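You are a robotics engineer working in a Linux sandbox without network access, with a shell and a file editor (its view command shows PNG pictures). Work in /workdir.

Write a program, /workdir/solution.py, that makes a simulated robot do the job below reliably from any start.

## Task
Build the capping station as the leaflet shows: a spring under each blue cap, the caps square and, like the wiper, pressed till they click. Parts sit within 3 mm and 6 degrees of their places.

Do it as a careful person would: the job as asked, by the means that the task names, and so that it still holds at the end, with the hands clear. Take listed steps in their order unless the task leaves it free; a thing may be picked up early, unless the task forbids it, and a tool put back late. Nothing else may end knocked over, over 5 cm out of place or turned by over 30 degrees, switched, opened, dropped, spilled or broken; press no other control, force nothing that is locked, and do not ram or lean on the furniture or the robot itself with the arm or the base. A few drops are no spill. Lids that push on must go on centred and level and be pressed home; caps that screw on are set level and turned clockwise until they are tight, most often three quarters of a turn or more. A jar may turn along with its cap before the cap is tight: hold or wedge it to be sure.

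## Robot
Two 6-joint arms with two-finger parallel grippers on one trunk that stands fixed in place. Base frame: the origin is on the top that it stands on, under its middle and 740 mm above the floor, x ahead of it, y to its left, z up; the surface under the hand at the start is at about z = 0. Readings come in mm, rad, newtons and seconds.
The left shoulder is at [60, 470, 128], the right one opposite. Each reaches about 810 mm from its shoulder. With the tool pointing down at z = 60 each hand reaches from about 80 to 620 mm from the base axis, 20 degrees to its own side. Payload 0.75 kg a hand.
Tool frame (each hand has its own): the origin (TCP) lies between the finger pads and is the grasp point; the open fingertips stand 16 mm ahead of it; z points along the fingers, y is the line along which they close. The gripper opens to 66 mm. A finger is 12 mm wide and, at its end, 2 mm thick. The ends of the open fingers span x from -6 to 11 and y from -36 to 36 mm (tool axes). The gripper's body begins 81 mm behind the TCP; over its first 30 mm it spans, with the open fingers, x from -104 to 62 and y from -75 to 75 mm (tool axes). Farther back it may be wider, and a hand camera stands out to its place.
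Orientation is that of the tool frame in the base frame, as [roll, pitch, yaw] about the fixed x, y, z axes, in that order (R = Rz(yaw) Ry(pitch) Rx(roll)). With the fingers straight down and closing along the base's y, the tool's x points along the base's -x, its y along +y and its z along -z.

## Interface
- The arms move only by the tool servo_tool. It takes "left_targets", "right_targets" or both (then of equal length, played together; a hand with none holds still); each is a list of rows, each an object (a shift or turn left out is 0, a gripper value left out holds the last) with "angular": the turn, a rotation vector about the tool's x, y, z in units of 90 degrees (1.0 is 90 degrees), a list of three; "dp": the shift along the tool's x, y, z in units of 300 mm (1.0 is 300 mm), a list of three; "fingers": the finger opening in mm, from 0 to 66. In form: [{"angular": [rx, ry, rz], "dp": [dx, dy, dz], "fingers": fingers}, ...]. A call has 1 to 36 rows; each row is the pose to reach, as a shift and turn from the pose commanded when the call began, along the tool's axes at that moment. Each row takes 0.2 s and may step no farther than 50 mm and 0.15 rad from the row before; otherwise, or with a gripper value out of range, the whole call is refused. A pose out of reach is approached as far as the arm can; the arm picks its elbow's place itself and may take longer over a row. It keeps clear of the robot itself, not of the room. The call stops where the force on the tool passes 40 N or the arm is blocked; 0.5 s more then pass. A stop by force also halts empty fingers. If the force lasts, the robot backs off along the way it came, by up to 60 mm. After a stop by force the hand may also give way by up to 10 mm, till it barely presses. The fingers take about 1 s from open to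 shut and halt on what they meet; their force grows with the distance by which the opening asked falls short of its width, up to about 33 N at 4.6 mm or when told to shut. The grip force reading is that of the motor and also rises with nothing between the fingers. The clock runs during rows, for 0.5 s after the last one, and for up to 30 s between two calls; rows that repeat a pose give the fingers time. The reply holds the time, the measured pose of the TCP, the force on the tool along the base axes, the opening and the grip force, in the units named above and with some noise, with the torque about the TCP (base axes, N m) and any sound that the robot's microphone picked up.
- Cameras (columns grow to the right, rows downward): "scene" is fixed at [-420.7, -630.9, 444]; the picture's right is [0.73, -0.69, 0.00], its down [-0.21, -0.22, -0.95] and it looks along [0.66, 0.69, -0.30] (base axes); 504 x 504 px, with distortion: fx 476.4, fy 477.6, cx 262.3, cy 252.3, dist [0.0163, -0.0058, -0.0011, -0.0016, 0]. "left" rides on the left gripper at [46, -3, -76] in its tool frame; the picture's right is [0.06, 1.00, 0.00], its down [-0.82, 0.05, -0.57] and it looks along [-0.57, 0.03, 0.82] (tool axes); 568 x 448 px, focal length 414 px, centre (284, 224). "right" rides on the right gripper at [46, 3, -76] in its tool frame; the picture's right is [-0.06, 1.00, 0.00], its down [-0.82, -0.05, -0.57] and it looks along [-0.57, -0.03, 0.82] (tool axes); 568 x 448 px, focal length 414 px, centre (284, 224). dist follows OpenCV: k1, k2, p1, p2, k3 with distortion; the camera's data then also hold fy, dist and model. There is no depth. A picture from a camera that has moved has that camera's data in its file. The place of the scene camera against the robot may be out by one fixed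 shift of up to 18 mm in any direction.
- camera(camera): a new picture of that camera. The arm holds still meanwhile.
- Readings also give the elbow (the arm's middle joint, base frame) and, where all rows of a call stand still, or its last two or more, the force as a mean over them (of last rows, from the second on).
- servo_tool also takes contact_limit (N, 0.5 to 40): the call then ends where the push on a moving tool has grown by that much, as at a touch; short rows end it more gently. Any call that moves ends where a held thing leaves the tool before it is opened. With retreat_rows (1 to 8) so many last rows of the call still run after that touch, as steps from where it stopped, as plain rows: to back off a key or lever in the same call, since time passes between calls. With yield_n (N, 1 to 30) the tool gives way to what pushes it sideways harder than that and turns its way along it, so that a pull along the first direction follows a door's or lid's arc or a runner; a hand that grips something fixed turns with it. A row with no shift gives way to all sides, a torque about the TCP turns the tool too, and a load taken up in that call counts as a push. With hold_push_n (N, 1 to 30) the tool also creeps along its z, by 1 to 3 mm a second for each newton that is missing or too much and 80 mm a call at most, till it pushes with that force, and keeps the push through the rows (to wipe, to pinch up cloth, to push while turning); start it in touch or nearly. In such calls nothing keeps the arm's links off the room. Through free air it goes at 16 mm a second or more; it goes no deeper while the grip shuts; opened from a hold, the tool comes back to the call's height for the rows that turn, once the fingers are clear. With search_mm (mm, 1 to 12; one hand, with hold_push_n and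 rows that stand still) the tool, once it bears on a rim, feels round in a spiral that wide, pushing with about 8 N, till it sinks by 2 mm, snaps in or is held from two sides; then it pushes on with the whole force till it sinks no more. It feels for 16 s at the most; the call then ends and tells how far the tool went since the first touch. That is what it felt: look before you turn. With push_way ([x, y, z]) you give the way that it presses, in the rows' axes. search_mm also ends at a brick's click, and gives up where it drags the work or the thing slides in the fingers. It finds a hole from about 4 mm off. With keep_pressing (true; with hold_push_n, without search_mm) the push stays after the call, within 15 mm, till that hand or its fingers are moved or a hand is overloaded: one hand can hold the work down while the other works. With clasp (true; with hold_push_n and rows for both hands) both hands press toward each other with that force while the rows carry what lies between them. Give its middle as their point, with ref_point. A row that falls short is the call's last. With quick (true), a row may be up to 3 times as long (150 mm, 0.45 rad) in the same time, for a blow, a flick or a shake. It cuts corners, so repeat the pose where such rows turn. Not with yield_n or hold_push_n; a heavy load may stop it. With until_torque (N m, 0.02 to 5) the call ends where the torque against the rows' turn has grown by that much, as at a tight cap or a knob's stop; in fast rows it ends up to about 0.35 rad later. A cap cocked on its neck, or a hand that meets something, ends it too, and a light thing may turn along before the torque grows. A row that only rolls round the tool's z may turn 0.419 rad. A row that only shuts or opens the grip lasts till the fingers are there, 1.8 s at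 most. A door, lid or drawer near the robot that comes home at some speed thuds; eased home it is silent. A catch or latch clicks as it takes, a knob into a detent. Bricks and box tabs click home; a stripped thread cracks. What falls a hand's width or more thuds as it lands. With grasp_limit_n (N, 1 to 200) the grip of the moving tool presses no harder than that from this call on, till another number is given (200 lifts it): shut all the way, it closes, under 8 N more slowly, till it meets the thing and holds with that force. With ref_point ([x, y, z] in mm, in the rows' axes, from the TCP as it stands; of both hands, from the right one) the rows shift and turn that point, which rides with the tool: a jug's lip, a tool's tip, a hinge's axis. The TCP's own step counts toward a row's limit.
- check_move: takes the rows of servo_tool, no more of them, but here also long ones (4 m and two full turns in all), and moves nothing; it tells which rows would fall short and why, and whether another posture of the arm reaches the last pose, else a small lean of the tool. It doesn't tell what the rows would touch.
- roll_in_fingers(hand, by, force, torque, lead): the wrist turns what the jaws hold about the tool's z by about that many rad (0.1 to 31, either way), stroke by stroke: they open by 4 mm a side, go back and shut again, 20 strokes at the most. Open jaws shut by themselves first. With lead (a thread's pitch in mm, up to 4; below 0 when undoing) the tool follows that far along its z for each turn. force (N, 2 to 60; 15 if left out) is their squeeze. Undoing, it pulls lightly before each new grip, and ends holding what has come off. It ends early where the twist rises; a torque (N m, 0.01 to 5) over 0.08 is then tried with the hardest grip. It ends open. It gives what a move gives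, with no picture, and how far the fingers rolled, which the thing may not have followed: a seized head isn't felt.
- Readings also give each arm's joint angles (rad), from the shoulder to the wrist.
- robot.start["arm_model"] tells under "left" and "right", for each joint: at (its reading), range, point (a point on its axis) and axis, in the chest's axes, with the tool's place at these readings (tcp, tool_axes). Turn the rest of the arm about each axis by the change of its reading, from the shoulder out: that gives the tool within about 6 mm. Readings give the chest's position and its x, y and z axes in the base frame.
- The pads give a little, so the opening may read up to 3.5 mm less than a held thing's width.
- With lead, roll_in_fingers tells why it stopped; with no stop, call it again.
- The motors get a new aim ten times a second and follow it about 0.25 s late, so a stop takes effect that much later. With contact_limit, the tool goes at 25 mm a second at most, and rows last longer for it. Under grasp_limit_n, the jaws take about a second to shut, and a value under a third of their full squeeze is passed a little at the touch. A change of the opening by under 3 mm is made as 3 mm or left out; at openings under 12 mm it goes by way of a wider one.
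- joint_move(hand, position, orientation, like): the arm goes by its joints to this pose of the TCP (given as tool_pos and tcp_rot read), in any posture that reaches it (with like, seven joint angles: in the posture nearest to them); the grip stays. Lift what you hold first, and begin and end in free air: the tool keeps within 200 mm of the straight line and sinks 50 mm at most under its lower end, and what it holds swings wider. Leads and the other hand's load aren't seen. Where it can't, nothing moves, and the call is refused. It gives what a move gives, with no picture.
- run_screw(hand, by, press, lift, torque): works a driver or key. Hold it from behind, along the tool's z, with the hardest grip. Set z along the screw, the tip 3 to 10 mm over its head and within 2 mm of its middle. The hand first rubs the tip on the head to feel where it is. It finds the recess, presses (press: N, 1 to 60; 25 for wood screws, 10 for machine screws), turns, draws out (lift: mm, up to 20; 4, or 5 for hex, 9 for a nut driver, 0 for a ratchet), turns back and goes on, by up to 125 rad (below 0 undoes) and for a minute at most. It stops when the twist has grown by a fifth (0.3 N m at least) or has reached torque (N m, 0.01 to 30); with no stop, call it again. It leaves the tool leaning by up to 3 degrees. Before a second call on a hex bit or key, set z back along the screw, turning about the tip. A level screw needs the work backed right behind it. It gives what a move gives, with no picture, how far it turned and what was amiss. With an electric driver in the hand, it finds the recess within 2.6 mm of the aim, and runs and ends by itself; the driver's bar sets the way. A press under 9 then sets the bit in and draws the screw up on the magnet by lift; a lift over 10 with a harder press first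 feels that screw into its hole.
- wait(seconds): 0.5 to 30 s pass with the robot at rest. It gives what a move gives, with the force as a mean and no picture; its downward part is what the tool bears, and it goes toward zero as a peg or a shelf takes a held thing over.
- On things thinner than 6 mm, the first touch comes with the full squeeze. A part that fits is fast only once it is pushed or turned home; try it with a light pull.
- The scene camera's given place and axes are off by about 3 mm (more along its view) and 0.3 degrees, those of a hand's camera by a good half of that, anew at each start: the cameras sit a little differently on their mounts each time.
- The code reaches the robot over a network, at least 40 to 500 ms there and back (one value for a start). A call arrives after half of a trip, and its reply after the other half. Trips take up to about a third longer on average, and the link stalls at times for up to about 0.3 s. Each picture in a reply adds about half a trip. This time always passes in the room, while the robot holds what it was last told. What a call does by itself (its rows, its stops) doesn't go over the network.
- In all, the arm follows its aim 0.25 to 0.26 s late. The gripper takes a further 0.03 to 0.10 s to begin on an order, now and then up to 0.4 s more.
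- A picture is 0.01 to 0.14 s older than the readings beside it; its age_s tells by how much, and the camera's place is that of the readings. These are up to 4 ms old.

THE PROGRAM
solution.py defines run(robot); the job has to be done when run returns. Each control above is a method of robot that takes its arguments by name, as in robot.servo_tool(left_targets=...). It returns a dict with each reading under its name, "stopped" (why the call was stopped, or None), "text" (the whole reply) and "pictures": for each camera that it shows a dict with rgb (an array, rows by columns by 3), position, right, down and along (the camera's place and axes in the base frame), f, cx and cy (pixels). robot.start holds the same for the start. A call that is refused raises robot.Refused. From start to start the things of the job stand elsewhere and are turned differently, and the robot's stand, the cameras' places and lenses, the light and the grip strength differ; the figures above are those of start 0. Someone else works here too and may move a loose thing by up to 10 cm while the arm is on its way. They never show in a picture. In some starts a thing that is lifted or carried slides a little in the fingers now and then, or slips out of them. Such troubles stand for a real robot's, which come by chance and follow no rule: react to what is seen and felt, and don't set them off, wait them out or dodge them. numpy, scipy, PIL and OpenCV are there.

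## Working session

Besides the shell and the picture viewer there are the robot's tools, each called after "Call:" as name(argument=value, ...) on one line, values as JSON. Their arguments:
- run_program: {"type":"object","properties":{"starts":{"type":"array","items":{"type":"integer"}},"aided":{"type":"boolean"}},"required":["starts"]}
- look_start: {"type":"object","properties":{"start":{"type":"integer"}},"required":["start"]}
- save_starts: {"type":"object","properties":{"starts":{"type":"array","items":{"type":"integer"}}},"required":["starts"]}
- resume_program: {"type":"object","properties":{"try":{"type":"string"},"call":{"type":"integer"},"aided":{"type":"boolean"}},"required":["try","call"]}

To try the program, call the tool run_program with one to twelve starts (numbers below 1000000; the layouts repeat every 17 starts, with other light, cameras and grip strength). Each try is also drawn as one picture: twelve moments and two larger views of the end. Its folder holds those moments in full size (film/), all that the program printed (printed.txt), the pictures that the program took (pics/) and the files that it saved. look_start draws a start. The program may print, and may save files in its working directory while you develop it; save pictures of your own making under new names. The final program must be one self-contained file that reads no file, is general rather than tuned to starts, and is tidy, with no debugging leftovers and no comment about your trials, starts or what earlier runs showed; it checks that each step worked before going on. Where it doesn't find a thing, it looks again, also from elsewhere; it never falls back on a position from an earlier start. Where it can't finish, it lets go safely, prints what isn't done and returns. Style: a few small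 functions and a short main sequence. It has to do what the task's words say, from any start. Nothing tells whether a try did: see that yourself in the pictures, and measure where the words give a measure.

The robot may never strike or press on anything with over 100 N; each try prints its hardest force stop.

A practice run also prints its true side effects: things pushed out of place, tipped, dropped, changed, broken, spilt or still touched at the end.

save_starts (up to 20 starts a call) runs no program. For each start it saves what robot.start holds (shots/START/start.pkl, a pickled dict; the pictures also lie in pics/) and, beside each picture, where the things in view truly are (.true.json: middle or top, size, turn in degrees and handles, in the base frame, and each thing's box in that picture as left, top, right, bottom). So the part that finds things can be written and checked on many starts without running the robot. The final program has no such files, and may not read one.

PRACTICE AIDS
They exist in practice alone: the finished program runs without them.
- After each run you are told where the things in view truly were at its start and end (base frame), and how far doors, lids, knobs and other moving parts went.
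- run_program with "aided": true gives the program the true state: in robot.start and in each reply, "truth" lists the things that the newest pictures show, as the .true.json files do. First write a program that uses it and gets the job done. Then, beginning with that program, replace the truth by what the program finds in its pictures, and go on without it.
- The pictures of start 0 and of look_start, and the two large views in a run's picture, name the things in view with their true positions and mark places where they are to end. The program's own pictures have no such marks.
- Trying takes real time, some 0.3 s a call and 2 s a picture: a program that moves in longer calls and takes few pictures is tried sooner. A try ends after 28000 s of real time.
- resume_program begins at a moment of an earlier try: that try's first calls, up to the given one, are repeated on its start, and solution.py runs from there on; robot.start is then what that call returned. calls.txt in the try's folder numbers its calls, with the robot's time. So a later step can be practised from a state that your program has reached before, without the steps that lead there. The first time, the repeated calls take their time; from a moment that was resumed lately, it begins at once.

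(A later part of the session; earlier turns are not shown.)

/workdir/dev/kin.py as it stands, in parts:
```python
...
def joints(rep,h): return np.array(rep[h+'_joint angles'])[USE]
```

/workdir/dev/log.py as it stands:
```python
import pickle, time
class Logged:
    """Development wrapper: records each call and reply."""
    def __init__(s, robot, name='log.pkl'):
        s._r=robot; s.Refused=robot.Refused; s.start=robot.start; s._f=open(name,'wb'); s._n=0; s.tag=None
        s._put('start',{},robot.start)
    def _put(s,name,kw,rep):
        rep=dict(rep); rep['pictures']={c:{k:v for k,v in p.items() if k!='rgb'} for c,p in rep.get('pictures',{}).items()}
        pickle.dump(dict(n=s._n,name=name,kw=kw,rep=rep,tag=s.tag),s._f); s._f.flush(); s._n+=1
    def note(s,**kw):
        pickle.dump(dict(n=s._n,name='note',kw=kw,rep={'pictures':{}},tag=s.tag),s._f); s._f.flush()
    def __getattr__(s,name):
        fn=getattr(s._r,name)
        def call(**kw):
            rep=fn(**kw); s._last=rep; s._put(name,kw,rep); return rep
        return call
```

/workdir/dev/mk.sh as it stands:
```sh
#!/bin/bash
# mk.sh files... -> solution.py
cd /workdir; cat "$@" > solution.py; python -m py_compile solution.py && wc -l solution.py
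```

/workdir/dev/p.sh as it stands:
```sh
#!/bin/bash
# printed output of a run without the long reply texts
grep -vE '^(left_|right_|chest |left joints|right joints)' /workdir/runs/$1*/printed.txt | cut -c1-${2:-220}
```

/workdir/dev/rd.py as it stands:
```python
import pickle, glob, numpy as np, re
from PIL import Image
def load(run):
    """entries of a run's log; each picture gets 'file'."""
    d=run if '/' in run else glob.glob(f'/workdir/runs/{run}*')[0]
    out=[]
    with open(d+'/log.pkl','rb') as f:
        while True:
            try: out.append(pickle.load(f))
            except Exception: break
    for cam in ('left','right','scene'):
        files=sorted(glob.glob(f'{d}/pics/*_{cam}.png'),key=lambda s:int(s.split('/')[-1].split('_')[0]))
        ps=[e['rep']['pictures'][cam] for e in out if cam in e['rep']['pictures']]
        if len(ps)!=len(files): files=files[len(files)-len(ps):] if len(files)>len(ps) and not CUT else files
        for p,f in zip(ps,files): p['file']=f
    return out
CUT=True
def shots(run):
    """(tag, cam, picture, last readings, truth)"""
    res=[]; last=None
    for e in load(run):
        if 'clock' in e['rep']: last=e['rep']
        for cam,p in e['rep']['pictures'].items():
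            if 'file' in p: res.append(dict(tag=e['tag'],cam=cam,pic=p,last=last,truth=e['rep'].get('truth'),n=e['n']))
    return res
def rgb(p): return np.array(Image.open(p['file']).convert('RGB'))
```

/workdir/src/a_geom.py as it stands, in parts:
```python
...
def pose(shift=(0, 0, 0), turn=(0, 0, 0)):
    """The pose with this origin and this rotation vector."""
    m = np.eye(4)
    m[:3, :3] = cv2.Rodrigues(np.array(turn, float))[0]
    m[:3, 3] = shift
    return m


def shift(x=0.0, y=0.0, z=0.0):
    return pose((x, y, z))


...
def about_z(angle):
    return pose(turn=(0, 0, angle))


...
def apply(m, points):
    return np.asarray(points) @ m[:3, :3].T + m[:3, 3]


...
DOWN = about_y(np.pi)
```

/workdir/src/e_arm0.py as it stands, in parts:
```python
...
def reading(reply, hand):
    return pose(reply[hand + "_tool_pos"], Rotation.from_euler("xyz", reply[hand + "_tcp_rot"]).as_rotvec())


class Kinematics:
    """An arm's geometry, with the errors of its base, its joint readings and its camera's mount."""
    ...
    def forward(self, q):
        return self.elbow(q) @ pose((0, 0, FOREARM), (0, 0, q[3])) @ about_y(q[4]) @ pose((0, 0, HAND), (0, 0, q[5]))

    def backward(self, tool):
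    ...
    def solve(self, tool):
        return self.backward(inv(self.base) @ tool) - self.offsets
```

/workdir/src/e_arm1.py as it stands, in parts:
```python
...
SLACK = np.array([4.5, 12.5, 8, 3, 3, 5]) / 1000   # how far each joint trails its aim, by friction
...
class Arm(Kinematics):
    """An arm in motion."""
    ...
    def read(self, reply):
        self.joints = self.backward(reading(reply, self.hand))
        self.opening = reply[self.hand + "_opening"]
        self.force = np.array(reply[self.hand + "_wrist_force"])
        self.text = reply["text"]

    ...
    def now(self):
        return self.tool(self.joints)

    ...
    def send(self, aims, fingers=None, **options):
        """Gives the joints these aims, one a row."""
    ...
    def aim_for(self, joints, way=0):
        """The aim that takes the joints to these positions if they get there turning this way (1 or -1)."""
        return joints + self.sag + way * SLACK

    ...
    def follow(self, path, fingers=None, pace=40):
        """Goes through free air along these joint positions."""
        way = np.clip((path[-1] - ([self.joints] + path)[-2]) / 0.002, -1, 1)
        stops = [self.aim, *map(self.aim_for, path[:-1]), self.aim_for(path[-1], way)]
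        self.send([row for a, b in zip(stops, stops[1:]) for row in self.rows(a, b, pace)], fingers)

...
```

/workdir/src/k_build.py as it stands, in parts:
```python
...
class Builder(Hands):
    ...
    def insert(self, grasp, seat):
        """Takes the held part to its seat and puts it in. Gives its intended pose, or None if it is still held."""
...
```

```bash
cd /workdir && python - <<'EOF'
import sys; sys.path.insert(0,'dev')
import rd, collections,re
for run in('016_start0','016_start3','016_start7'):
    L=rd.load(run)
    for i,e in enumerate(L):
        if e['rep'].get('heard'):
            h=[k[:-8] for k in e['kw'] if k.endswith('_targets')][0]
            print(run,e['n'],e['tag'],repr(e['rep']['heard']),[(x['rep'][h+'_wrist_force'][2],x['rep'][h+'_tool_pos'][2]) for x in L[i-3:i+2] if 'clock' in x['rep']])
    print([e['rep']['taken'] for e in L if 'taken' in e['rep']][:3])
EOF
for s in 0 3 7; do echo START $s; dev/p.sh 016_start$s 150 | grep -E 'plan|Trying|found|TROUBLE|in hand|check' | sed 's/^ *//' | awk '{printf "%s%s", ($1=="plan"||$1=="Trying"?"\n":" | "), ($1=="in"?"ih "$3:$0)}' | sed 's/  */ /g' | cut -c1-200; echo; done
```

```text
016_start0 209 wiper 'snap' [(9.6, 43.5), (13.6, 43.3), (18.4, 42.3), (24.0, 42.2)]
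016_start0 451 cap 'snap' [(2.5, 75.2), (7.6, 75.0), (9.2, 74.0), (14.0, 73.9)]
016_start0 483 cap 'snap' [(1.1, 77.9), (6.6, 73.3), (16.3, 72.3), (20.4, 72.2)]
016_start0 514 cap 'snap' [(0.4, 74.1), (8.3, 73.8), (9.7, 72.6), (13.9, 72.5)]
016_start0 548 cap 'snap' [(1.9, 74.4), (7.4, 74.3), (8.8, 72.9), (12.7, 72.8)]
['', '', '']
016_start3 191 wiper 'snap' [(10.1, 41.4), (14.3, 41.3), (18.7, 40.2), (20.9, 40.1)]
016_start3 457 cap 'snap' [(1.9, 71.1), (5.1, 70.5), (10.9, 69.3), (14.3, 69.2)]
016_start3 498 cap 'snap' [(1.0, 72.5), (6.7, 70.4), (8.5, 69.4), (13.7, 69.3)]
016_start3 528 cap 'snap' [(0.7, 71.9), (4.4, 67.7), (8.3, 66.4), (13.3, 66.4)]
016_start3 562 cap 'snap' [(7.3, 67.9), (9.4, 67.6), (12.0, 66.7), (19.8, 66.7)]
['', '', '']
016_start7 234 wiper 'snap' [(7.2, 39.7), (10.1, 39.6), (12.8, 38.7), (18.2, 38.6)]
016_start7 460 cap 'snap' [(7.8, 66.7), (11.1, 66.6), (12.9, 65.6), (17.3, 65.6)]
016_start7 522 cap 'snap' [(1.8, 69.8), (6.9, 67.8), (15.0, 67.1), (16.5, 67.2)]
016_start7 579 cap 'snap' [(0.5, 67.2), (7.5, 63.7), (13.1, 63.0), (18.3, 63.0)]
016_start7 612 cap 'snap' [(0.0, 68.5), (7.6, 66.8), (10.0, 66.0), (16.7, 66.1)]
['', '', '']
START 0

plan gear True right [144. -7. 0.] 15 33 0.9 0 | ih 0.61 | ih 0.63 | check 0.69 [ 0.18 -0.35 -0.35 0.45 0.34 0.47]
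plan pad True left [435. 43. 0.] 40 58 1.9 0
Trying again: the fingers missed the pad
plan pad True left [432.04 41.43 -0.52] 40 58 1.9 0 | ih 0.44 | check 0.91 [-0.3 -0.21 0.28 0.47 -0.35 0.02]
plan funnel True left [127. 322. 0.] 47 65 2.6 15 | ih 0.89 | check 0.98 [ 0.4 0.89 1.69 0.16 -0. 0.15]
plan wiper True left [342. 280. 0.] 40 58 1.3 0
Trying again: no free way for the left arm
plan wiper True left [119.52 -27.63 0.3 ] 40 58 1.3 0 | ih 0.9 | check 0.82 [ 0.22 0.41 -0.29 0.5 -0.28 0.05]
plan sled True right [ 84. 102. 0.] 40 58 2.7 0
Trying again: the sled is not where it was | found cap sled [161.0, 64.0, 17.0] 0
plan sled True right [161. 64. 0.] 40 58 2.0 0 | ih 0.88 | ih 0.86 | check 0.88 [-0.15 -0.57 1.09 0.02 -0.04 -0.03]
plan spring True left [264. 204. 0.] 12 30 2.0 0 | ih 0.75 | check 0.68 [-0.04 0.39 -0.95 0.51 -2.22 0.43]
plan spring True right [365. -93. 0.] 12 30 2.0 0 | ih 0.74 | ih 0.77 | ih 0.73 | check 0.81 [0.55 0.53 0.66 3.35 1.5 0.11]
plan spring True right [ 255. -128. 0.] 12 30 2.0 0 | ih 0.64 | ih 0.69 | check 0.77 [-0.04 -0.48 -0.57 -1.3 -1.49 -0.07]
plan spring True right [423. -57. 0.] 12 30 2.3 0 | ih 0.64 | check 0.7 [-0.05 -0.86 0. 0.93 1.66 -0.29]
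plan cap True right [ 507. -270. 0.] 28 46 1.3 0 | ih 0.75 | check 0.95 [-0.03 -0.02 -0.27 -0.31 0.14 0.39]
plan cap True right [ 427. -114. 0.] 28 46 1.5 0 | ih 0.89 | check 0.89 [ 0.07 -0.77 0.49 -0.77 -0.47 0.25]
plan cap True right [ 222. -195. 0.] 28 46 1.6 0 | ih 0.79 | check 0.89 [ 0.12 -0.06 -0.39 -0.08 -0.19 -0.15]
plan cap True right [ 288. -259. 0.] 28 46 1.6 0 | ih 0.85 | check 0.87 [-0.17 0.13 -0.32 0.16 0.16 0.26]

START 3

plan gear True left [106. -61. 0.] 15 33 0.9 0 | ih 0.92 | check 0.92 [ 0.14 -0.25 -0.28 -0.03 -0.09 2.74]
plan pad True left [ 28. 198. 0.] 40 58 1.4 0 | ih 0.37 | check 0.98 [-0.54 0.47 -0.08 -0.41 0.03 -0.04]
plan funnel True left [37. 99. 0.] 47 65 1.7 0 | ih 0.76 | check 0.89 [0.5 0.55 1.39 0.16 0.1 0.19]
plan wiper True left [202. 232. 0.] 40 58 1.4 0
Trying again: no free way for the left arm
plan wiper True left [106.62 16.54 0.3 ] 40 58 1.4 0 | ih 0.92 | check 0.94 [-0.04 0.26 0.17 -0.16 0.09 -0.16]
plan sled True left [442. 358. 0.] 40 58 2.0 0 | ih 0.94 | check 0.97 [ 0.14 0.36 0.68 0.06 -0.1 -0.01]
plan spring True left [327. 110. 0.] 12 30 2.0 0 | ih 0.82 | ih 0.82 | check 0.91 [ 0.47 -0.27 0.05 -0.9 0.54 -0.32]
plan spring True right [ 151. -327. 0.] 12 30 2.0 0 | ih 0.73 | ih 0.63 | ih 0.8
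plan spring True right [ 353. -102. 0.] 12 30 2.0 0 | ih 0.63 | check 0.7 [-0.09 -0.11 -1.58 1.72 -1.27 0.29]
plan spring True right [369. -16. 0.] 12 30 2.3 0 | ih 0.71 | ih 0.78 | check 0.91 [-0.26 -0.24 -0.86 -1.9 2.29 0.49]
plan spring True right [105.28 29.05 -1.2 ] 12 30 2.4 0 | ih 0.8 | ih 0.8 | check 0.69 [-0.32 -0.43 1.07 -0.6 1.19 -0.2 ]
plan cap True right [ 389. -279. 0.] 28 46 1.2 0 | ih 0.85 | check 0.91 [ 0.2 0.44 0.6 -0.01 -0.56 0.33]
plan cap True left [337. 27. 0.] 28 46 1.3 0
Trying again: the cap is not where it was | found nozzle cap [373.0, -45.0, 9.0] 0
plan cap True right [ 231. -151. 0.] 28 46 1.6 0 | ih 0.85 | check 0.91 [ 0.07 0.42 0.87 0.29 -0.19 0.09]
plan cap True right [373. -45. 0.] 28 46 1.6 0 | ih 0.58 | check 0.89 [ 0.14 0.21 0.56 0.11 -0.69 -0.08]
plan cap True right [ 142. -119. 0.] 28 46 1.6 0 | ih 0.39 | check 0.92 [-0.08 0.4 1.52 0.56 0.34 0.46]

START 7

plan gear True right [ 383. -100. 0.] 15 33 1.0 0
Trying again: the gear is not where it was | found lift gear [383.0, -100.0, 11.0] 0
plan gear True right [ 383. -100. 0.] 15 33 1.0 0
Trying again: the gear is not where it was | found lift gear [383.0, -100.0, 11.0] 0
plan gear True right [ 383. -100. 0.] 15 33 1.0 0
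Trying again: the gear is not where it was | found lift gear [383.0, -100.0, 11.0] 0
plan gear True right [ 383. -100. 0.] 15 33 1.0 0
Trying again: the gear is not where it was | found lift gear [383.0, -100.0, 11.0] 0
plan gear True right [ 383. -100. 0.] 15 33 1.0 0
Trying again: the gear is not where it was | found lift gear [383.0, -100.0, 11.0] 0
plan gear True right [ 383. -100. 0.] 15 33 1.0 0
Trying again: the gear is not where it was | found lift gear [383.0, -100.0, 11.0] 0
plan gear True right [ 383. -100. 0.] 15 33 1.0 0 | ih 0.92 | check 0.98 [-0.41 -0.14 -0.34 0.16 0. -0.94]
plan pad True left [133. 317. 0.] 40 58 3.2 15 | ih 0.58 | check 0.95 [ 0.02 0.28 0.26 -0.6 -0.25 -0. ]
plan funnel True left [ 79. 208. 0.] 47 65 1.6 0 | ih 0.71 | ih 0.72 | check 0.92 [ 1.23 -0.48 1.28 0.43 -0.05 -0.19]
plan wiper True left [348. 303. 0.] 40 58 1.3 0
Trying again: no free way for the left arm
plan wiper True left [119.9 -29.52 0.3 ] 40 58 1.3 0 | ih 0.91 | check 0.92 [-0.17 -0.73 -0.24 -0.11 0.07 -0.03]
plan sled True left [503. 300. 0.] 40 58 2.1 0 | ih 0.9 | ih 0.9 | check 0.97 [ 0.55 -0.53 0.75 -0.05 -0.2 0. ]
plan spring True left [207. 5. 0.] 12 30 2.1 0 | ih 0.75 | check 0.79 [ 0.33 -0.36 0.58 0.1 0.13 -0.15]
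plan spring True right [ 171. -151. 0.] 12 30 2.0 0 | ih 0.85 | check 0.92 [-0.15 0.14 1.8 -0.11 0.52 0.42]
plan spring True right [ 310. -150. 0.] 12 30 2.0 0 | ih 0.71 | ih 0.76 | ih 0.82 | check 0.8 [ 0.47 0.15 1.45 0.9 0.49 -0.33]
plan spring False right [353. -32. 0.] 12 23 7.7 30
plan spring True right [164.69 14.96 -1.2 ] 12 30 2.4 0 | ih 0.55 | check 0.85 [ 0.36 0.07 2.6 0.1 -0.53 0.48]
plan cap True left [381. 92. 0.] 28 46 1.4 0 | ih 0.91 | check 0.89 [ 0.05 0.11 0.37 0.29 0.17 -0.14]
plan cap True right [ 221. -287. 0.] 28 46 1.6 0 | ih 0.89 | ih 0.89 | ih 0.87 | check 0.93 [-0.02 -0.04 0.4 -0.21 0.28 0.56]
plan cap True right [ 244. -347. 0.] 28 46 1.6 0 | ih 0.55 | ih 0.48 | ih 0.52 | check 0.97 [ 0.36 -0.34 1.16 -0.38 -0.76 -0.03]
plan cap True right [ 188. -194. 0.] 28 46 1.6 0 | ih 0.96 | check 0.98 [ 0.1 0.05 0.83 -0.68 -0.27 0.41]
```

```bash
cd /workdir
cat > dev/exp11.py <<'EOF'
def run(robot):
    np.set_printoptions(precision=2,suppress=True,linewidth=200)
    robot=Logged(robot); arm=Arm(robot,'left')
    top=arm.now.copy(); top[2,3]=170
    for name,dist,rows,opt in [('a',.3,1,{}),('b',1,1,{}),('c',1,10,{}),('d',3,1,{}),('e',3,10,{}),('f',3,30,{}),('g',2,3,dict(contact_limit=20)),('h',2,3,dict(quick=True)),('i',2,3,dict(yield_n=30)),('j',2,0,{})]:
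        for way in (np.array([0,1,1,0,-1,0]),):
            arm.follow([arm.solve(shift(z=10)@top)]); arm.send([arm.aim_for(arm.solve(top),way)]*2); out=[]; robot.tag=name
            for k in range(12):
                aims=[arm.aim_for(arm.solve(shift(z=-dist*(k+s))@top),way) for s in np.linspace(0,1,max(rows,1)+1)[1:]]
                if rows: arm.send(aims,**opt)
                else:
                    m=arm.forward(aims[-1]); arm.read(robot.joint_move(hand='left',position=list(m[:3,3]),orientation=list(Rotation.from_matrix(m[:3,:3]).as_euler('xyz')))); arm.aim=aims[-1]
                want=shift(z=-dist*(k+1))@top
                out.append(np.r_[apply(about_z(-arm.joints[0]),arm.now[:3,3]-want[:3,3]),(arm.joints-arm.solve(want))*1000])
            out=np.array(out); print(name,dist,rows,opt,'sd',out.std(0),'mean',out.mean(0)[:3]); print('    r',out[:,0],'\n    t',out[:,1],'\n    z',out[:,2])
    for i in range(25): print('.')
EOF
dev/mk.sh src/*.py dev/log.py dev/exp11.py
```

```text
1136 solution.py
```

Call:
run_program(starts=[0])

```text
start 0: the program ran to its end; ended at 257 s after 141 calls; force stops 0; side effects: none; picture: runs/017_start0/film.png
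truly, at the start (base frame, mm): lift gear middle [144.0, -7.0, 11.0], turned -115.0 degrees; waste ink pad middle [435.0, 43.0, 17.0], turned -146.0 degrees; spittoon funnel middle [127.0, 322.0, 15.0], turned 64.0 degrees; cap sled middle [84.0, 102.0, 17.0], turned -99.0 degrees; cap spring middle [264.0, 204.0, 8.0], turned 101.0 degrees; cap spring middle [255.0, -128.0, 8.0], turned -20.0 degrees; cap spring middle [423.0, -57.0, 8.0], turned 28.0 degrees; cap spring middle [365.0, -93.0, 8.0], turned 170.0 degrees; nozzle wiper middle [342.0, 280.0, 16.0], turned 140.0 degrees; nozzle cap middle [288.0, -259.0, 9.0], turned 89.0 degrees; nozzle cap middle [427.0, -114.0, 9.0], turned 60.0 degrees; nozzle cap middle [507.0, -270.0, 9.0], turned 34.0 degrees; nozzle cap middle [222.0, -195.0, 9.0], turned -78.0 degrees; peg strip middle [375.0, -255.0, 8.0], turned -90.0 degrees; station leaflet middle [619.0, 59.0, 133.0], turned -87.0 degrees
truly, at the end (base frame, mm): lift gear middle [144.0, -7.0, 11.0], turned -115.0 degrees; waste ink pad middle [435.0, 43.0, 17.0], turned -146.0 degrees; spittoon funnel middle [127.0, 322.0, 15.0], turned 64.0 degrees; cap sled middle [84.0, 102.0, 17.0], turned -99.0 degrees; cap spring middle [264.0, 204.0, 8.0], turned 101.0 degrees; cap spring middle [255.0, -128.0, 8.0], turned -20.0 degrees; cap spring middle [423.0, -57.0, 8.0], turned 28.0 degrees; cap spring middle [365.0, -93.0, 8.0], turned 170.0 degrees; nozzle wiper middle [342.0, 280.0, 16.0], turned 140.0 degrees; nozzle cap middle [288.0, -259.0, 9.0], turned 89.0 degrees; nozzle cap middle [427.0, -114.0, 9.0], turned 60.0 degrees; nozzle cap middle [507.0, -270.0, 9.0], turned 34.0 degrees; nozzle cap middle [222.0, -195.0, 9.0], turned -78.0 degrees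; peg strip middle [375.0, -255.0, 8.0], turned -90.0 degrees; station leaflet middle [619.0, 59.0, 133.0], turned -87.0 degrees
 0.27 -0.18 -0.09 -0.67 -0.22 -0.36 -0.31] 
    t [-0.13 -0.18  0.09  0.09  0.    0.09  0.09  0.04 -0.   -0.   -0.05  0.04] 
    z [-5.6 -4.8 -5.1 -4.5 -5.5 -6.2 -6.1 -6.3 -7.  -6.3 -6.7 -6.6]
d 3 1 {} sd [0.45 0.15 1.82 0.34 1.51 4.2  0.43 2.52 0.53] mean [-0.27  0.82 -8.  ]
    r [ 0.31  0.22  0.62  0.09 -0.72 -0.54 -0.45 -0.54 -0.76 -0.23 -0.81 -0.49] 
    t [0.85 1.12 0.81 1.07 0.8  0.71 0.67 0.71 0.71 0.89 0.62 0.8 ] 
    z [ -4.9  -5.4  -5.2  -7.2  -9.7  -8.8  -9.2  -9.7  -9.6  -8.5 -10.   -7.8]
e 3 10 {} sd [0.2  0.19 0.8  0.29 1.19 1.87 0.56 1.08 0.49] mean [-0.41 -0.45 -7.82]
    r [-0.13 -0.49 -0.36 -0.36 -0.13 -0.45 -0.71 -0.54 -0.18 -0.27 -0.58 -0.71] 
    t [-0.27 -0.09 -0.27 -0.27 -0.49 -0.45 -0.54 -0.4  -0.58 -0.54 -0.72 -0.76] 
    z [-6.1 -8.6 -7.9 -7.7 -7.5 -8.6 -9.3 -8.5 -7.5 -7.5 -7.4 -7.3]
f 3 30 {} sd [0.38 0.55 0.82 0.96 1.33 2.66 0.76 1.79 0.96] mean [-0.73 -0.75 -6.34]
    r [-0.18 -0.98 -0.63 -0.27 -0.27 -0.53 -0.93 -0.58 -0.71 -1.29 -1.42 -0.97] 
    t [ 0.09  0.04 -0.14 -0.31 -0.54 -0.85 -0.77 -0.94 -1.21 -1.26 -1.53 -1.53] 
    z [-4.4 -6.3 -5.7 -6.  -5.7 -7.1 -7.5 -6.8 -6.6 -7.1 -7.  -5.9]
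g 2 3 {'contact_limit': 20} sd [0.29 0.08 1.05 0.29 1.79 3.38 0.66 2.23 0.32] mean [-0.6  -1.94 -7.76]
    r [-0.7  -0.26  0.01 -0.52 -0.75 -0.79 -1.11 -0.57 -0.7  -0.93 -0.44 -0.48] 
    t [-1.88 -1.88 -2.01 -1.97 -1.97 -2.06 -2.02 -2.06 -1.88 -1.88 -1.79 -1.88] 
    z [-6.8 -6.7 -6.3 -6.3 -8.9 -8.9 -8.9 -7.4 -8.6 -9.  -7.1 -8.2]
h 2 3 {'quick': True} sd [0.29 0.19 1.34 0.36 1.69 3.12 0.53 2.03 0.49] mean [-0.18 -1.69 -7.45]
    r [ 0.23  0.23 -0.17 -0.08 -0.53 -0.26  0.32 -0.17 -0.44 -0.35 -0.34 -0.61] 
    t [-1.34 -1.56 -1.48 -1.52 -1.75 -1.66 -1.61 -1.7  -1.79 -1.84 -2.06 -1.93] 
    z [-5.  -5.9 -6.8 -6.2 -8.5 -7.3 -6.1 -8.4 -8.7 -9.  -8.7 -8.8]
i 2 3 {'yield_n': 30} sd [0.32 0.19 0.79 0.43 2.02 4.12 0.53 3.38 0.69] mean [-0.14 -1.77 -8.2 ]
    r [ 0.14  0.05 -0.26 -0.12  0.15 -0.03 -0.75 -0.79 -0.39  0.06  0.1   0.1 ] 
    t [-1.52 -1.48 -1.66 -1.61 -1.74 -1.65 -1.75 -1.84 -1.93 -1.92 -2.06 -2.06] 
    z [ -6.9  -7.6  -9.   -8.   -8.6  -8.4 -10.   -8.   -8.8  -7.8  -7.9  -7.4]
j 2 0 {} sd [0.44 0.19 0.92 0.49 2.53 3.61 0.54 1.58 0.47] mean [ 0.75 -1.85 -4.32]
    r [-0.61  0.42  0.82  0.91  0.91  0.91  0.9   0.95  0.82  0.86  1.08  1.08] 
    t [-2.15 -2.1  -1.96 -2.01 -1.78 -2.01 -1.56 -1.92 -1.74 -1.65 -1.65 -1.65] 
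    z [-4.5 -2.8 -3.6 -2.9 -3.6 -3.8 -4.9 -5.  -5.4 -5.6 -4.4 -5.3]
.
.
.
.
.
.
.
.
.
.
.
.
.
.
.
.
.
.
.
.
.
.
.
.
.
```

```bash
cd /workdir && dev/p.sh 017 190 | grep -v '^\.' | head -24
```

```text
a 0.3 1 {} sd [0.14 0.07 0.58 0.24 0.94 1.8  0.55 1.49 0.21] mean [ 0.42 -0.31 -6.27]
    r [0.36 0.36 0.45 0.49 0.4  0.63 0.54 0.4  0.31 0.22 0.22 0.67] 
    t [-0.4  -0.4  -0.45 -0.36 -0.31 -0.31 -0.27 -0.31 -0.27 -0.22 -0.22 -0.22] 
    z [-5.6 -5.4 -5.2 -6.4 -6.2 -6.6 -6.4 -7.2 -7.  -6.7 -6.4 -6.2]
b 1 1 {} sd [0.18 0.08 0.52 0.24 1.21 2.44 0.4  2.24 0.23] mean [ 0.32 -0.21 -7.7 ]
    r [ 0.13  0.27  0.36  0.45  0.49  0.54  0.54  0.18  0.18 -0.04  0.49  0.31] 
    t [-0.18 -0.13 -0.18 -0.22 -0.13 -0.27 -0.27 -0.31 -0.31 -0.31 -0.13 -0.04] 
    z [-7.7 -8.3 -8.4 -7.8 -6.9 -7.1 -7.4 -7.4 -8.5 -8.  -7.  -7.9]
c 1 10 {} sd [0.27 0.09 0.76 0.34 1.27 2.06 0.6  1.32 0.4 ] mean [-0.13  0.01 -5.89]
    r [-0.18 -0.31  0.27  0.04  0.22  0.27 -0.18 -0.09 -0.67 -0.22 -0.36 -0.31] 
    t [-0.13 -0.18  0.09  0.09  0.    0.09  0.09  0.04 -0.   -0.   -0.05  0.04] 
    z [-5.6 -4.8 -5.1 -4.5 -5.5 -6.2 -6.1 -6.3 -7.  -6.3 -6.7 -6.6]
d 3 1 {} sd [0.45 0.15 1.82 0.34 1.51 4.2  0.43 2.52 0.53] mean [-0.27  0.82 -8.  ]
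    r [ 0.31  0.22  0.62  0.09 -0.72 -0.54 -0.45 -0.54 -0.76 -0.23 -0.81 -0.49] 
    t [0.85 1.12 0.81 1.07 0.8  0.71 0.67 0.71 0.71 0.89 0.62 0.8 ] 
    z [ -4.9  -5.4  -5.2  -7.2  -9.7  -8.8  -9.2  -9.7  -9.6  -8.5 -10.   -7.8]
e 3 10 {} sd [0.2  0.19 0.8  0.29 1.19 1.87 0.56 1.08 0.49] mean [-0.41 -0.45 -7.82]
    r [-0.13 -0.49 -0.36 -0.36 -0.13 -0.45 -0.71 -0.54 -0.18 -0.27 -0.58 -0.71] 
    t [-0.27 -0.09 -0.27 -0.27 -0.49 -0.45 -0.54 -0.4  -0.58 -0.54 -0.72 -0.76] 
    z [-6.1 -8.6 -7.9 -7.7 -7.5 -8.6 -9.3 -8.5 -7.5 -7.5 -7.4 -7.3]
f 3 30 {} sd [0.38 0.55 0.82 0.96 1.33 2.66 0.76 1.79 0.96] mean [-0.73 -0.75 -6.34]
    r [-0.18 -0.98 -0.63 -0.27 -0.27 -0.53 -0.93 -0.58 -0.71 -1.29 -1.42 -0.97] 
    t [ 0.09  0.04 -0.14 -0.31 -0.54 -0.85 -0.77 -0.94 -1.21 -1.26 -1.53 -1.53] 
    z [-4.4 -6.3 -5.7 -6.  -5.7 -7.1 -7.5 -6.8 -6.6 -7.1 -7.  -5.9]
```

```bash
cd /workdir && cat > tmp/t24.py <<'EOF'
import sys; sys.path.insert(0,'/workdir/dev')
from dv import *
L=rd.load(sys.argv[1]); st=L[0]['rep']; h=sys.argv[2]; lo,hi=map(int,sys.argv[3:5])
K=Kinematics(st,h); cmd=reading(st,h); prev=None
for e in L[1:]:
    if e['name']!='servo_tool' or h+'_targets' not in e['kw']: continue
    r=e['kw'][h+'_targets'][-1]; cmd=cmd@pose(np.array(r['dp'])*300,np.array(r['angular'])*np.pi/2); aim=K.backward(cmd); q=K.backward(reading(e['rep'],h))
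    if e['rep']['stopped']: cmd=reading(e['rep'],h)
    if lo<=e['n']<=hi: print(e['n'],e['tag'],len(e['kw'][h+'_targets']),e['rep']['clock'],'lag',np.round((aim-q)*1000,1),'daim',np.round((aim-prev[0])*1000,1) if prev else '','dq',np.round((q-prev[1])*1000,1) if prev else '')
    prev=aim,q
EOF
python tmp/t24.py 017 left 0 22; python tmp/t24.py 017 left 58 72
```

```text
2 None 2 1.9 lag [ -0.3 -37.9   3.1   0.9  -5.4  -0.2] daim  dq 
3 None 2 3.0 lag [  0.4 -15.9  -8.5   1.3   3.4   0.3] daim [ -0.   18.6  44.7  -0.  -38.3  -0. ] dq [ -0.6  -3.3  56.3  -0.4 -47.1  -0.5]
4 a 1 3.8 lag [  0.3 -15.6  -8.5   1.3   3.    0.3] daim [ 0.  -0.2  1.3  0.  -1.1  0. ] dq [ 0.1 -0.5  1.2  0.  -0.7  0.1]
5 a 1 4.7 lag [  0.3 -15.7  -7.6   1.3   2.3   0.3] daim [ 0.  -0.2  1.3  0.  -1.1  0. ] dq [ 0.  -0.   0.4  0.  -0.4  0. ]
6 a 1 5.6 lag [  0.4 -16.2  -5.9   1.3   1.2   0.3] daim [-0.  -0.2  1.3  0.  -1.1  0. ] dq [-0.1  0.4 -0.4 -0.  -0.  -0.1]
7 a 1 6.4 lag [  0.2 -16.  -10.4   1.3   5.4   0.2] daim [ 0.  -0.1  1.3  0.  -1.1  0. ] dq [ 0.2 -0.4  5.7  0.  -5.3  0.2]
8 a 1 7.3 lag [  0.1 -15.6 -10.3   1.3   5.    0.1] daim [ 0.  -0.1  1.3  0.  -1.1  0. ] dq [ 0.1 -0.5  1.2  0.  -0.7  0.1]
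9 a 1 8.1 lag [  0.4 -18.5  -6.7   0.4   2.4   0.3] daim [ 0.  -0.1  1.3  0.  -1.1  0. ] dq [-0.3  2.7 -2.3  0.9  1.4 -0.2]
10 a 1 9.0 lag [  0.4 -18.1  -6.7   0.4   2.    0.2] daim [ 0.  -0.1  1.3  0.  -1.1  0. ] dq [ 0.1 -0.5  1.2  0.  -0.7  0.1]
11 a 1 9.9 lag [  0.4 -17.1 -11.1   0.4   5.4   0.3] daim [-0.  -0.1  1.2  0.  -1.1  0. ] dq [-0.1 -1.1  5.6 -0.  -4.5 -0.1]
12 a 1 10.7 lag [  0.4 -16.8 -11.    0.4   5.    0.2] daim [ 0.  -0.1  1.2  0.  -1.1  0. ] dq [ 0.1 -0.5  1.2  0.  -0.7  0.1]
13 a 1 11.6 lag [  0.3 -16.5 -10.6   0.4   4.3   0.1] daim [-0.  -0.1  1.2  0.  -1.1  0. ] dq [ 0.1 -0.5  0.8  0.  -0.3  0.1]
14 a 1 12.4 lag [ -0.4 -17.5  -7.8   2.2   1.6  -0.4] daim [ 0.  -0.1  1.2  0.  -1.1  0. ] dq [ 0.7  0.9 -1.6 -1.8  1.6  0.6]
15 a 1 13.3 lag [ -0.1 -17.2  -7.6   1.3   3.8  -0.1] daim [ 0.  -0.1  1.2  0.  -1.1  0. ] dq [-0.3 -0.5  1.1  0.9 -3.3 -0.3]
16 a 3 14.6 lag [ -1.1 -30.1 -20.2   3.3   1.6  -1.1] daim [ -0.2 -14.1 -75.8   1.9  57.6  -0.3] dq [  0.9  -1.1 -63.2  -0.   59.8   0.7]
17 a 2 15.7 lag [ -0.3 -16.9 -15.6   1.7   7.9  -0.4] daim [  0.2  15.8  60.7  -1.9 -44.3   0.3] dq [ -0.6   2.6  56.1  -0.4 -50.6  -0.4]
18 b 1 16.5 lag [ -0.3 -17.3 -12.6   1.7   5.3  -0.4] daim [ 0.  -0.5  4.2  0.  -3.7  0. ] dq [ 0.  -0.1  1.2  0.  -1.1  0. ]
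19 b 1 17.4 lag [ -0.6 -16.9 -15.2   2.2   8.4  -0.6] daim [ 0.  -0.5  4.2  0.  -3.7  0. ] dq [ 0.3 -0.8  6.8 -0.4 -6.8  0.2]
20 b 1 18.2 lag [ -0.5 -17.5 -14.6   2.2   8.3  -0.5] daim [ 0.  -0.5  4.2  0.  -3.7  0. ] dq [-0.1  0.1  3.5 -0.  -3.6 -0.1]
21 b 1 19.1 lag [ -0.1 -15.5 -15.9   1.3  10.4  -0.1] daim [ 0.  -0.4  4.1  0.  -3.7  0. ] dq [-0.4 -2.4  5.4  0.9 -5.7 -0.4]
22 b 1 19.9 lag [ -0.2 -16.1 -11.8   1.3   6.9  -0.3] daim [ 0.  -0.4  4.1  0.  -3.7  0. ] dq [ 0.2  0.2 -0.   0.  -0.2  0.2]
58 d 4 74.6 lag [ -1.4  -6.6 -21.5  -2.6  -0.2  -0.8] daim [  -1.1   12.8 -191.9   -3.   169.1   -1.5] dq [  -0.1    1.9 -183.    -3.2  174.8   -1.2]
59 d 2 75.8 lag [ -0.2 -18.4  -8.5   1.8  -2.2   1.7] daim [  1.1  -6.4  60.7   3.  -44.3   1.5] dq [ -0.2   5.3  47.7  -1.4 -42.3  -1.1]
60 e 10 78.4 lag [ -0.2 -16.7  -8.3   1.8   0.4   0.8] daim [  0.   -1.5  12.6   0.  -11.1   0. ] dq [ -0.   -3.1  12.4   0.  -13.7   0.9]
61 e 10 81.1 lag [ -0.5 -18.8 -13.    1.8   2.8   1.3] daim [  0.   -1.3  12.2   0.  -11.    0. ] dq [  0.4   0.9  17.   -0.  -13.4  -0.5]
62 e 10 83.8 lag [ -0.2 -20.   -8.6   1.8  -0.4   1.6] daim [  0.   -1.1  11.9   0.  -10.8   0. ] dq [-0.3  0.1  7.5 -0.  -7.6 -0.3]
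63 e 10 86.4 lag [ -0.2 -20.3  -7.4   1.8  -1.3   1.6] daim [ -0.   -0.9  11.6   0.  -10.7   0. ] dq [ 0.  -0.6 10.4  0.  -9.8  0. ]
64 e 10 89.1 lag [  0.3 -19.5  -8.1   1.8   0.8   2.1] daim [  0.   -0.7  11.3   0.  -10.6   0. ] dq [ -0.4  -1.5  11.9  -0.  -12.6  -0.5]
65 e 10 91.8 lag [ -0.1 -20.7  -9.7   2.6   0.9   0.6] daim [ -0.   -0.6  11.    0.  -10.4   0. ] dq [  0.4   0.7  12.6  -0.8 -10.6   1.5]
66 e 10 94.4 lag [  0.3 -21.4 -10.9   1.8   1.    2. ] daim [  0.   -0.4  10.7   0.  -10.3   0. ] dq [ -0.5   0.3  11.9   0.8 -10.4  -1.4]
67 e 10 97.1 lag [  0.4 -20.  -10.6   0.9   2.    2.2] daim [  0.   -0.3  10.5   0.  -10.2   0. ] dq [ -0.1  -1.7  10.2   0.9 -11.2  -0.1]
68 e 10 99.8 lag [  0.1 -20.7  -6.1   2.7  -0.5   1.8] daim [  0.   -0.1  10.2   0.  -10.1   0. ] dq [ 0.3  0.5  5.7 -1.8 -7.6  0.3]
69 e 10 102.4 lag [ -0.  -20.5  -6.5   2.7  -0.4   1.7] daim [  0.   0.  10.   0. -10.   0.] dq [  0.1  -0.2  10.3   0.  -10.1   0.1]
70 e 10 105.1 lag [  0.3 -19.2  -8.3   2.7   0.2   2. ] daim [ 0.   0.2  9.7  0.  -9.9  0. ] dq [ -0.3  -1.1  11.5  -0.  -10.5  -0.3]
71 e 10 107.8 lag [  0.4 -18.8  -8.6   2.7   0.2   2.1] daim [ 0.   0.3  9.5  0.  -9.8  0. ] dq [-0.1 -0.1  9.9 -0.  -9.8 -0.1]
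72 e 4 109.2 lag [  0.9  -8.1 -36.    0.8   9.1   6.5] daim [   1.     9.2 -191.9    3.   169.1    5. ] dq [   0.5   -1.5 -164.5    5.   160.2    0.6]
```

```bash
cd /workdir && cat > dev/exp12.py <<'EOF'
def run(robot):
    np.set_printoptions(precision=2,suppress=True,linewidth=200)
    robot=Logged(robot); arm=Arm(robot,'left'); rng=np.random.default_rng(1)
    top=arm.now.copy(); top[2,3]=85; top[1,3]=60; top[0,3]=260; top=pose(top[:3,3],(0,0,.6))@DOWN
    arm.follow([arm.solve(shift(z=30)@top)],0); P=np.array([3.3,0,22])
    def jm(q):
        m=arm.forward(q); arm.read(robot.joint_move(hand='left',position=list(m[:3,3]),orientation=list(Rotation.from_matrix(m[:3,:3]).as_euler('xyz')))); arm.aim=q
    for name,big,rows in [('a',1,1),('b',1,2),('c',1,4),('d',2,1),('e',2,2),('f',2,4),('g',1,0),('h',1,22),('i',.5,1)]:
        out=[]; cont=[]; robot.tag=name
        for k in range(12):
            tool=pose(rng.uniform(-1,1,3))@top; goal=arm.solve(tool); way=np.where(arm.solve(shift(z=-5)@tool)-goal<-.002,-1,1)
            aim,back=arm.aim_for(goal,way),arm.aim_for(goal,-way)-way*big*(.4*SLACK+.003)
            if rows: arm.send([back]*3+list(np.linspace(back,aim,rows+1)[1:]))
            else: arm.send([back]*2); jm(aim)
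            R=lambda t:apply(about_z(-goal[0]),apply(arm.now,P)-apply(t,P))
            out.append(np.r_[R(tool),(arm.joints-goal)*1000])
            if k%2:
                low=shift(z=-5.5)@tool; d=arm.solve(low)-goal; a0=arm.aim-way*SLACK*(abs(d)<.002)
                n=(1,3,12)[k//2%3]; arm.send([a0]+list(np.linspace(a0,a0+d,n+1)[1:])); cont.append(np.r_[n,R(low)-out[-1][:3]])
        out=np.array(out); print(name,big,rows,'sd',out.std(0),'mean',out.mean(0)); print('   cont',np.ravel(cont))
    for i in range(30): print('.')
EOF
dev/mk.sh src/*.py dev/log.py dev/exp12.py
```

```text
1141 solution.py
```

Call:
run_program(starts=[0,3])

```text
start 0: the program ran to its end; ended at 344 s after 176 calls; force stops 0; side effects: none; picture: runs/018_start0/film.png
truly, at the start (base frame, mm): lift gear middle [144.0, -7.0, 11.0], turned -115.0 degrees; waste ink pad middle [435.0, 43.0, 17.0], turned -146.0 degrees; spittoon funnel middle [127.0, 322.0, 15.0], turned 64.0 degrees; cap sled middle [84.0, 102.0, 17.0], turned -99.0 degrees; cap spring middle [264.0, 204.0, 8.0], turned 101.0 degrees; cap spring middle [255.0, -128.0, 8.0], turned -20.0 degrees; cap spring middle [423.0, -57.0, 8.0], turned 28.0 degrees; cap spring middle [365.0, -93.0, 8.0], turned 170.0 degrees; nozzle wiper middle [342.0, 280.0, 16.0], turned 140.0 degrees; nozzle cap middle [288.0, -259.0, 9.0], turned 89.0 degrees; nozzle cap middle [427.0, -114.0, 9.0], turned 60.0 degrees; nozzle cap middle [507.0, -270.0, 9.0], turned 34.0 degrees; nozzle cap middle [222.0, -195.0, 9.0], turned -78.0 degrees; peg strip middle [375.0, -255.0, 8.0], turned -90.0 degrees; station leaflet middle [619.0, 59.0, 133.0], turned -87.0 degrees
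truly, at the end (base frame, mm): lift gear middle [144.0, -7.0, 11.0], turned -115.0 degrees; waste ink pad middle [435.0, 43.0, 17.0], turned -146.0 degrees; spittoon funnel middle [127.0, 322.0, 15.0], turned 64.0 degrees; cap sled middle [84.0, 102.0, 17.0], turned -99.0 degrees; cap spring middle [264.0, 204.0, 8.0], turned 101.0 degrees; cap spring middle [255.0, -128.0, 8.0], turned -20.0 degrees; cap spring middle [423.0, -57.0, 8.0], turned 28.0 degrees; cap spring middle [365.0, -93.0, 8.0], turned 170.0 degrees; nozzle wiper middle [342.0, 280.0, 16.0], turned 140.0 degrees; nozzle cap middle [288.0, -259.0, 9.0], turned 89.0 degrees; nozzle cap middle [427.0, -114.0, 9.0], turned 60.0 degrees; nozzle cap middle [507.0, -270.0, 9.0], turned 34.0 degrees; nozzle cap middle [222.0, -195.0, 9.0], turned -78.0 degrees; peg strip middle [375.0, -255.0, 8.0], turned -90.0 degrees; station leaflet middle [619.0, 59.0, 133.0], turned -87.0 degrees
1 1 sd [0.33 0.67 0.48 2.04 1.96 3.71 2.09 3.62 3.82] mean [ 0.76 -0.06  1.35 -0.73 -2.48 -0.76  1.29 -1.64  0.35]
   cont [ 1.    0.14 -0.09  1.2   3.    0.57  0.19 -0.3  12.   -0.01  0.48  0.39  1.    0.08  0.63  0.1   3.   -0.38 -0.08 -0.19 12.    0.54 -0.08  0.21]
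b 1 2 sd [0.38 0.51 0.41 1.4  1.59 2.63 1.48 2.13 1.99] mean [ 0.69  0.13  1.21 -0.86 -2.12 -0.86  2.53 -1.32  1.49]
   cont [ 1.   -0.43 -0.27  0.01  3.    0.5   0.45  0.39 12.   -0.42 -0.63  0.11  1.    0.36  0.05  0.9   3.   -0.45  0.08  1.   12.    0.27 -0.05 -0.2 ]
c 1 4 sd [0.54 0.66 0.69 2.09 2.22 2.53 1.66 2.23 2.04] mean [ 0.35  0.28  0.99 -0.71 -2.63  0.71  2.89 -1.87  0.61]
   cont [ 1.    0.21  0.06 -0.3   3.   -0.07 -0.04  1.3  12.   -0.18  0.09  0.6   1.    0.44  0.03  0.5   3.   -0.34 -0.56 -0.19 12.    0.49  0.01 -0.5 ]
d 2 1 sd [0.51 0.5  0.67 2.51 1.66 2.9  3.36 1.93 2.99] mean [ 0.27  0.46  1.72  0.39 -3.53 -0.39  1.35  0.31  2.04]
   cont [ 1.   -0.26 -0.04 -0.69  3.    0.34 -0.08  0.81 12.    0.22  0.23  0.7   1.   -0.09  0.33 -0.8   3.    0.61  0.63 -0.21 12.   -1.07  0.21 -0.91]
e 2 2 sd [0.63 0.46 0.47 2.13 1.56 2.14 2.85 1.83 2.7 ] mean [ 0.51  0.48  0.96 -0.08 -2.61  0.82  2.48 -2.74 -0.14]
   cont [ 1.    0.25  0.24  0.59  3.   -0.7   0.03 -0.11 12.   -0.6  -0.16  0.6   1.   -0.07 -0.55  0.31  3.   -0.23 -0.1  -0.21 12.   -0.5   0.42  0.89]
f 2 4 sd [0.36 0.25 0.51 1.06 1.64 2.26 1.73 1.72 2.15] mean [ 0.    0.69  1.02  0.75 -3.52  2.05  1.68 -1.93  0.37]
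   cont [ 1.    0.26  0.14  0.39  3.    0.22  0.08  0.7  12.   -0.36  0.08 -0.51  1.    0.49  0.09  0.3   3.    0.45 -0.22  0.4  12.    0.38  0.05  1.1 ]
g 1 0 sd [0.25 0.35 0.34 1.62 1.18 1.91 2.83 2.28 2.48] mean [ 0.95  0.1   1.31 -0.1  -2.31 -0.89  0.69 -2.35 -0.16]
   cont [ 1.   -0.68  0.04 -0.41  3.    0.22  0.67  0.1  12.    0.4   0.14  0.6   1.    0.54  0.18 -0.5   3.   -0.38 -0.53 -0.19 12.   -0.14  0.18  0.8 ]
h 1 22 sd [0.71 0.33 0.92 0.94 2.72 2.65 1.45 4.12 2.19] mean [ 0.47  0.2   0.39  0.57 -2.19  2.18 -0.27 -4.61  1.98]
   cont [ 1.   -0.5   0.26  0.29  3.    1.12 -0.21  1.6  12.    0.32  0.28 -0.19  1.    0.49 -0.09  0.59  3.   -0.9   0.23  0.09 12.    1.17  0.02  1.8 ]
i 0.5 1 sd [0.42 0.52 0.45 1.53 1.18 1.93 2.34 3.43 1.82] mean [ 0.86  0.3   0.8   0.28 -1.48 -0.44  0.81 -2.86  3.51]
   cont [ 1.   -0.14  0.26  0.4   3.    0.26 -0.75  0.21 12.   -0.57  0.39 -0.01  1.    0.15  0.94  1.2   3.    0.18  0.05 -0.2  12.   -0.28  0.17 -0.21]
.
.
.
.
.
.
.
.
.
.
.
.
.
.
.
.
.
.
.
.
.
.
.
.
.
.
.
.
.
.

start 3: the program ran to its end; ended at 355 s after 176 calls; force stops 0; side effects: none; picture: runs/018_start3/film.png
truly, at the start (base frame, mm): lift gear middle [106.0, -61.0, 11.0], turned -157.0 degrees; waste ink pad middle [28.0, 198.0, 17.0], turned -146.0 degrees; spittoon funnel middle [37.0, 99.0, 15.0], turned 123.0 degrees; cap sled middle [442.0, 358.0, 17.0], turned 97.0 degrees; cap spring middle [353.0, -102.0, 8.0], turned -159.0 degrees; cap spring middle [369.0, -16.0, 8.0], turned 97.0 degrees; cap spring middle [327.0, 110.0, 8.0], turned 93.0 degrees; nozzle wiper middle [202.0, 232.0, 16.0], turned 7.0 degrees; nozzle cap middle [142.0, -119.0, 9.0], turned -173.0 degrees; nozzle cap middle [389.0, -279.0, 9.0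], turned 14.0 degrees; nozzle cap middle [337.0, 27.0, 9.0], turned 97.0 degrees; nozzle cap middle [231.0, -151.0, 9.0], turned 93.0 degrees; station leaflet middle [554.0, -16.0, 133.0], turned -85.0 degrees; peg strip middle [325.0, -255.0, 8.0], turned -90.0 degrees
truly, at the end (base frame, mm): lift gear middle [106.0, -61.0, 11.0], turned -157.0 degrees; waste ink pad middle [28.0, 198.0, 17.0], turned -146.0 degrees; spittoon funnel middle [37.0, 99.0, 15.0], turned 123.0 degrees; cap sled middle [442.0, 358.0, 17.0], turned 97.0 degrees; cap spring middle [353.0, -102.0, 8.0], turned -159.0 degrees; cap spring middle [369.0, -16.0, 8.0], turned 97.0 degrees; cap spring middle [327.0, 110.0, 8.0], turned 93.0 degrees; nozzle wiper middle [202.0, 232.0, 16.0], turned 7.0 degrees; nozzle cap middle [142.0, -119.0, 9.0], turned -173.0 degrees; nozzle cap middle [389.0, -279.0, 9.0], turned 14.0 degrees; nozzle cap middle [337.0, 27.0, 9.0], turned 97.0 degrees; nozzle cap middle [231.0, -151.0, 9.0], turned 93.0 degrees; station leaflet middle [554.0, -16.0, 133.0], turned -85.0 degrees; peg strip middle [325.0, -255.0, 8.0], turned -90.0 degrees
1 1 sd [0.8  0.7  0.77 1.6  3.32 3.48 2.33 2.47 1.72] mean [ 0.68 -0.97  1.77 -2.42 -3.42 -0.73  0.64 -1.07 -1.8 ]
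   cont [ 1.   -0.01  0.67 -0.4   3.    0.44  0.23 -0.1  12.    0.23 -0.62  0.21  1.    0.49 -0.09 -0.91  3.    0.41 -0.44 -2.59 12.   -1.57  0.29 -0.4 ]
b 1 2 sd [0.7  0.77 0.47 2.58 2.93 3.9  2.43 2.53 3.58] mean [ 0.94 -0.47  1.26 -1.43 -1.92 -1.35  0.86 -1.84  2.46]
   cont [ 1.    0.62  0.69  1.2   3.    0.53  0.63 -0.3  12.   -1.9   0.25 -0.3   1.    0.27  0.32 -0.4   3.   -1.44  0.16 -0.61 12.   -0.68  0.57 -0.11]
c 1 4 sd [0.29 0.53 0.6  1.7  1.78 1.8  2.12 1.91 3.67] mean [ 0.57 -0.25  1.14 -1.61 -2.6   0.14  2.3  -2.02 -0.77]
   cont [ 1.   -0.81 -0.51 -0.39  3.   -0.36  0.08  0.99 12.    0.06 -0.67  0.01  1.   -0.05  0.16 -0.7   3.   -0.    0.22  0.1  12.   -0.14  0.08 -0.71]
d 2 1 sd [0.43 0.49 0.84 1.6  1.81 2.4  2.8  2.06 2.65] mean [ 0.84 -0.59  1.05 -2.07 -2.   -0.48  1.67 -2.51 -1.87]
   cont [ 1.   -0.67 -0.15 -0.7   3.    0.02 -0.37  1.81 12.   -0.68  0.46 -1.4   1.   -0.25 -0.49  1.01  3.   -0.27  0.13  1.1  12.   -0.43  0.21 -0.61]
e 2 2 sd [0.81 0.7  0.73 2.63 3.26 4.75 2.86 3.07 3.87] mean [ 0.18 -0.46  1.16 -1.98 -3.44  1.44  2.12 -1.91 -1.66]
   cont [ 1.   -0.38  0.11  0.1   3.   -0.25 -0.1  -1.31 12.    0.25  0.07 -1.9   1.   -1.03  0.17  0.4   3.    0.78 -0.17  1.2  12.   -0.41  0.44 -1.01]
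f 2 4 sd [0.5  0.65 0.69 1.51 1.52 2.72 1.98 3.14 2.17] mean [ 0.33  0.07  1.07 -0.78 -2.88  0.85  2.03 -1.91  0.14]
   cont [ 1.   -0.27 -0.09 -0.6   3.    1.21  0.02  0.5  12.    0.74 -0.26 -1.1   1.    0.13  0.05  0.1   3.    0.44  0.45 -0.5  12.   -0.72  0.21 -0.5 ]
g 1 0 sd [0.38 0.37 0.35 1.53 1.62 2.9  2.57 2.57 2.9 ] mean [ 1.03 -0.67  1.36 -1.64 -1.67 -2.1   0.41 -1.23  2.3 ]
   cont [ 1.    0.11 -0.72  0.91  3.   -0.48  0.79 -0.61 12.   -0.42  0.52 -0.71  1.    0.04  0.31 -0.4   3.   -0.39  0.55 -0.91 12.   -0.43  0.35 -0.51]
h 1 22 sd [0.56 0.48 0.69 1.37 2.03 2.6  1.41 2.76 2.84] mean [ 0.69 -0.03  0.55 -0.42 -1.1  -0.17  0.77 -2.56  0.32]
   cont [ 1.    0.07  0.19  1.11  3.   -0.18  0.09  0.3  12.   -0.57  0.08 -0.81  1.   -0.05  0.13  0.6   3.    1.14  0.24  1.5  12.   -0.01  0.49 -1.51]
i 0.5 1 sd [0.82 0.71 1.19 1.55 2.55 3.28 1.7  3.27 4.44] mean [ 0.49 -0.    1.08  0.55 -1.46 -1.44 -1.2   0.23  4.  ]
   cont [ 1.   -0.34 -0.   -0.51  3.    0.03  0.75 -0.51 12.    0.19  0.81  0.3   1.    1.16  0.55 -1.1   3.   -0.19  0.13 -0.11 12.    0.94  0.32 -1.7 ]
.
.
.
.
.
.
.
.
.
.
.
.
.
.
.
.
.
.
.
.
.
.
.
.
.
.
.
.
.
.
```

```bash
cd /workdir && ls runs | tail -2
```

```text
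018_start0
018_start3
```

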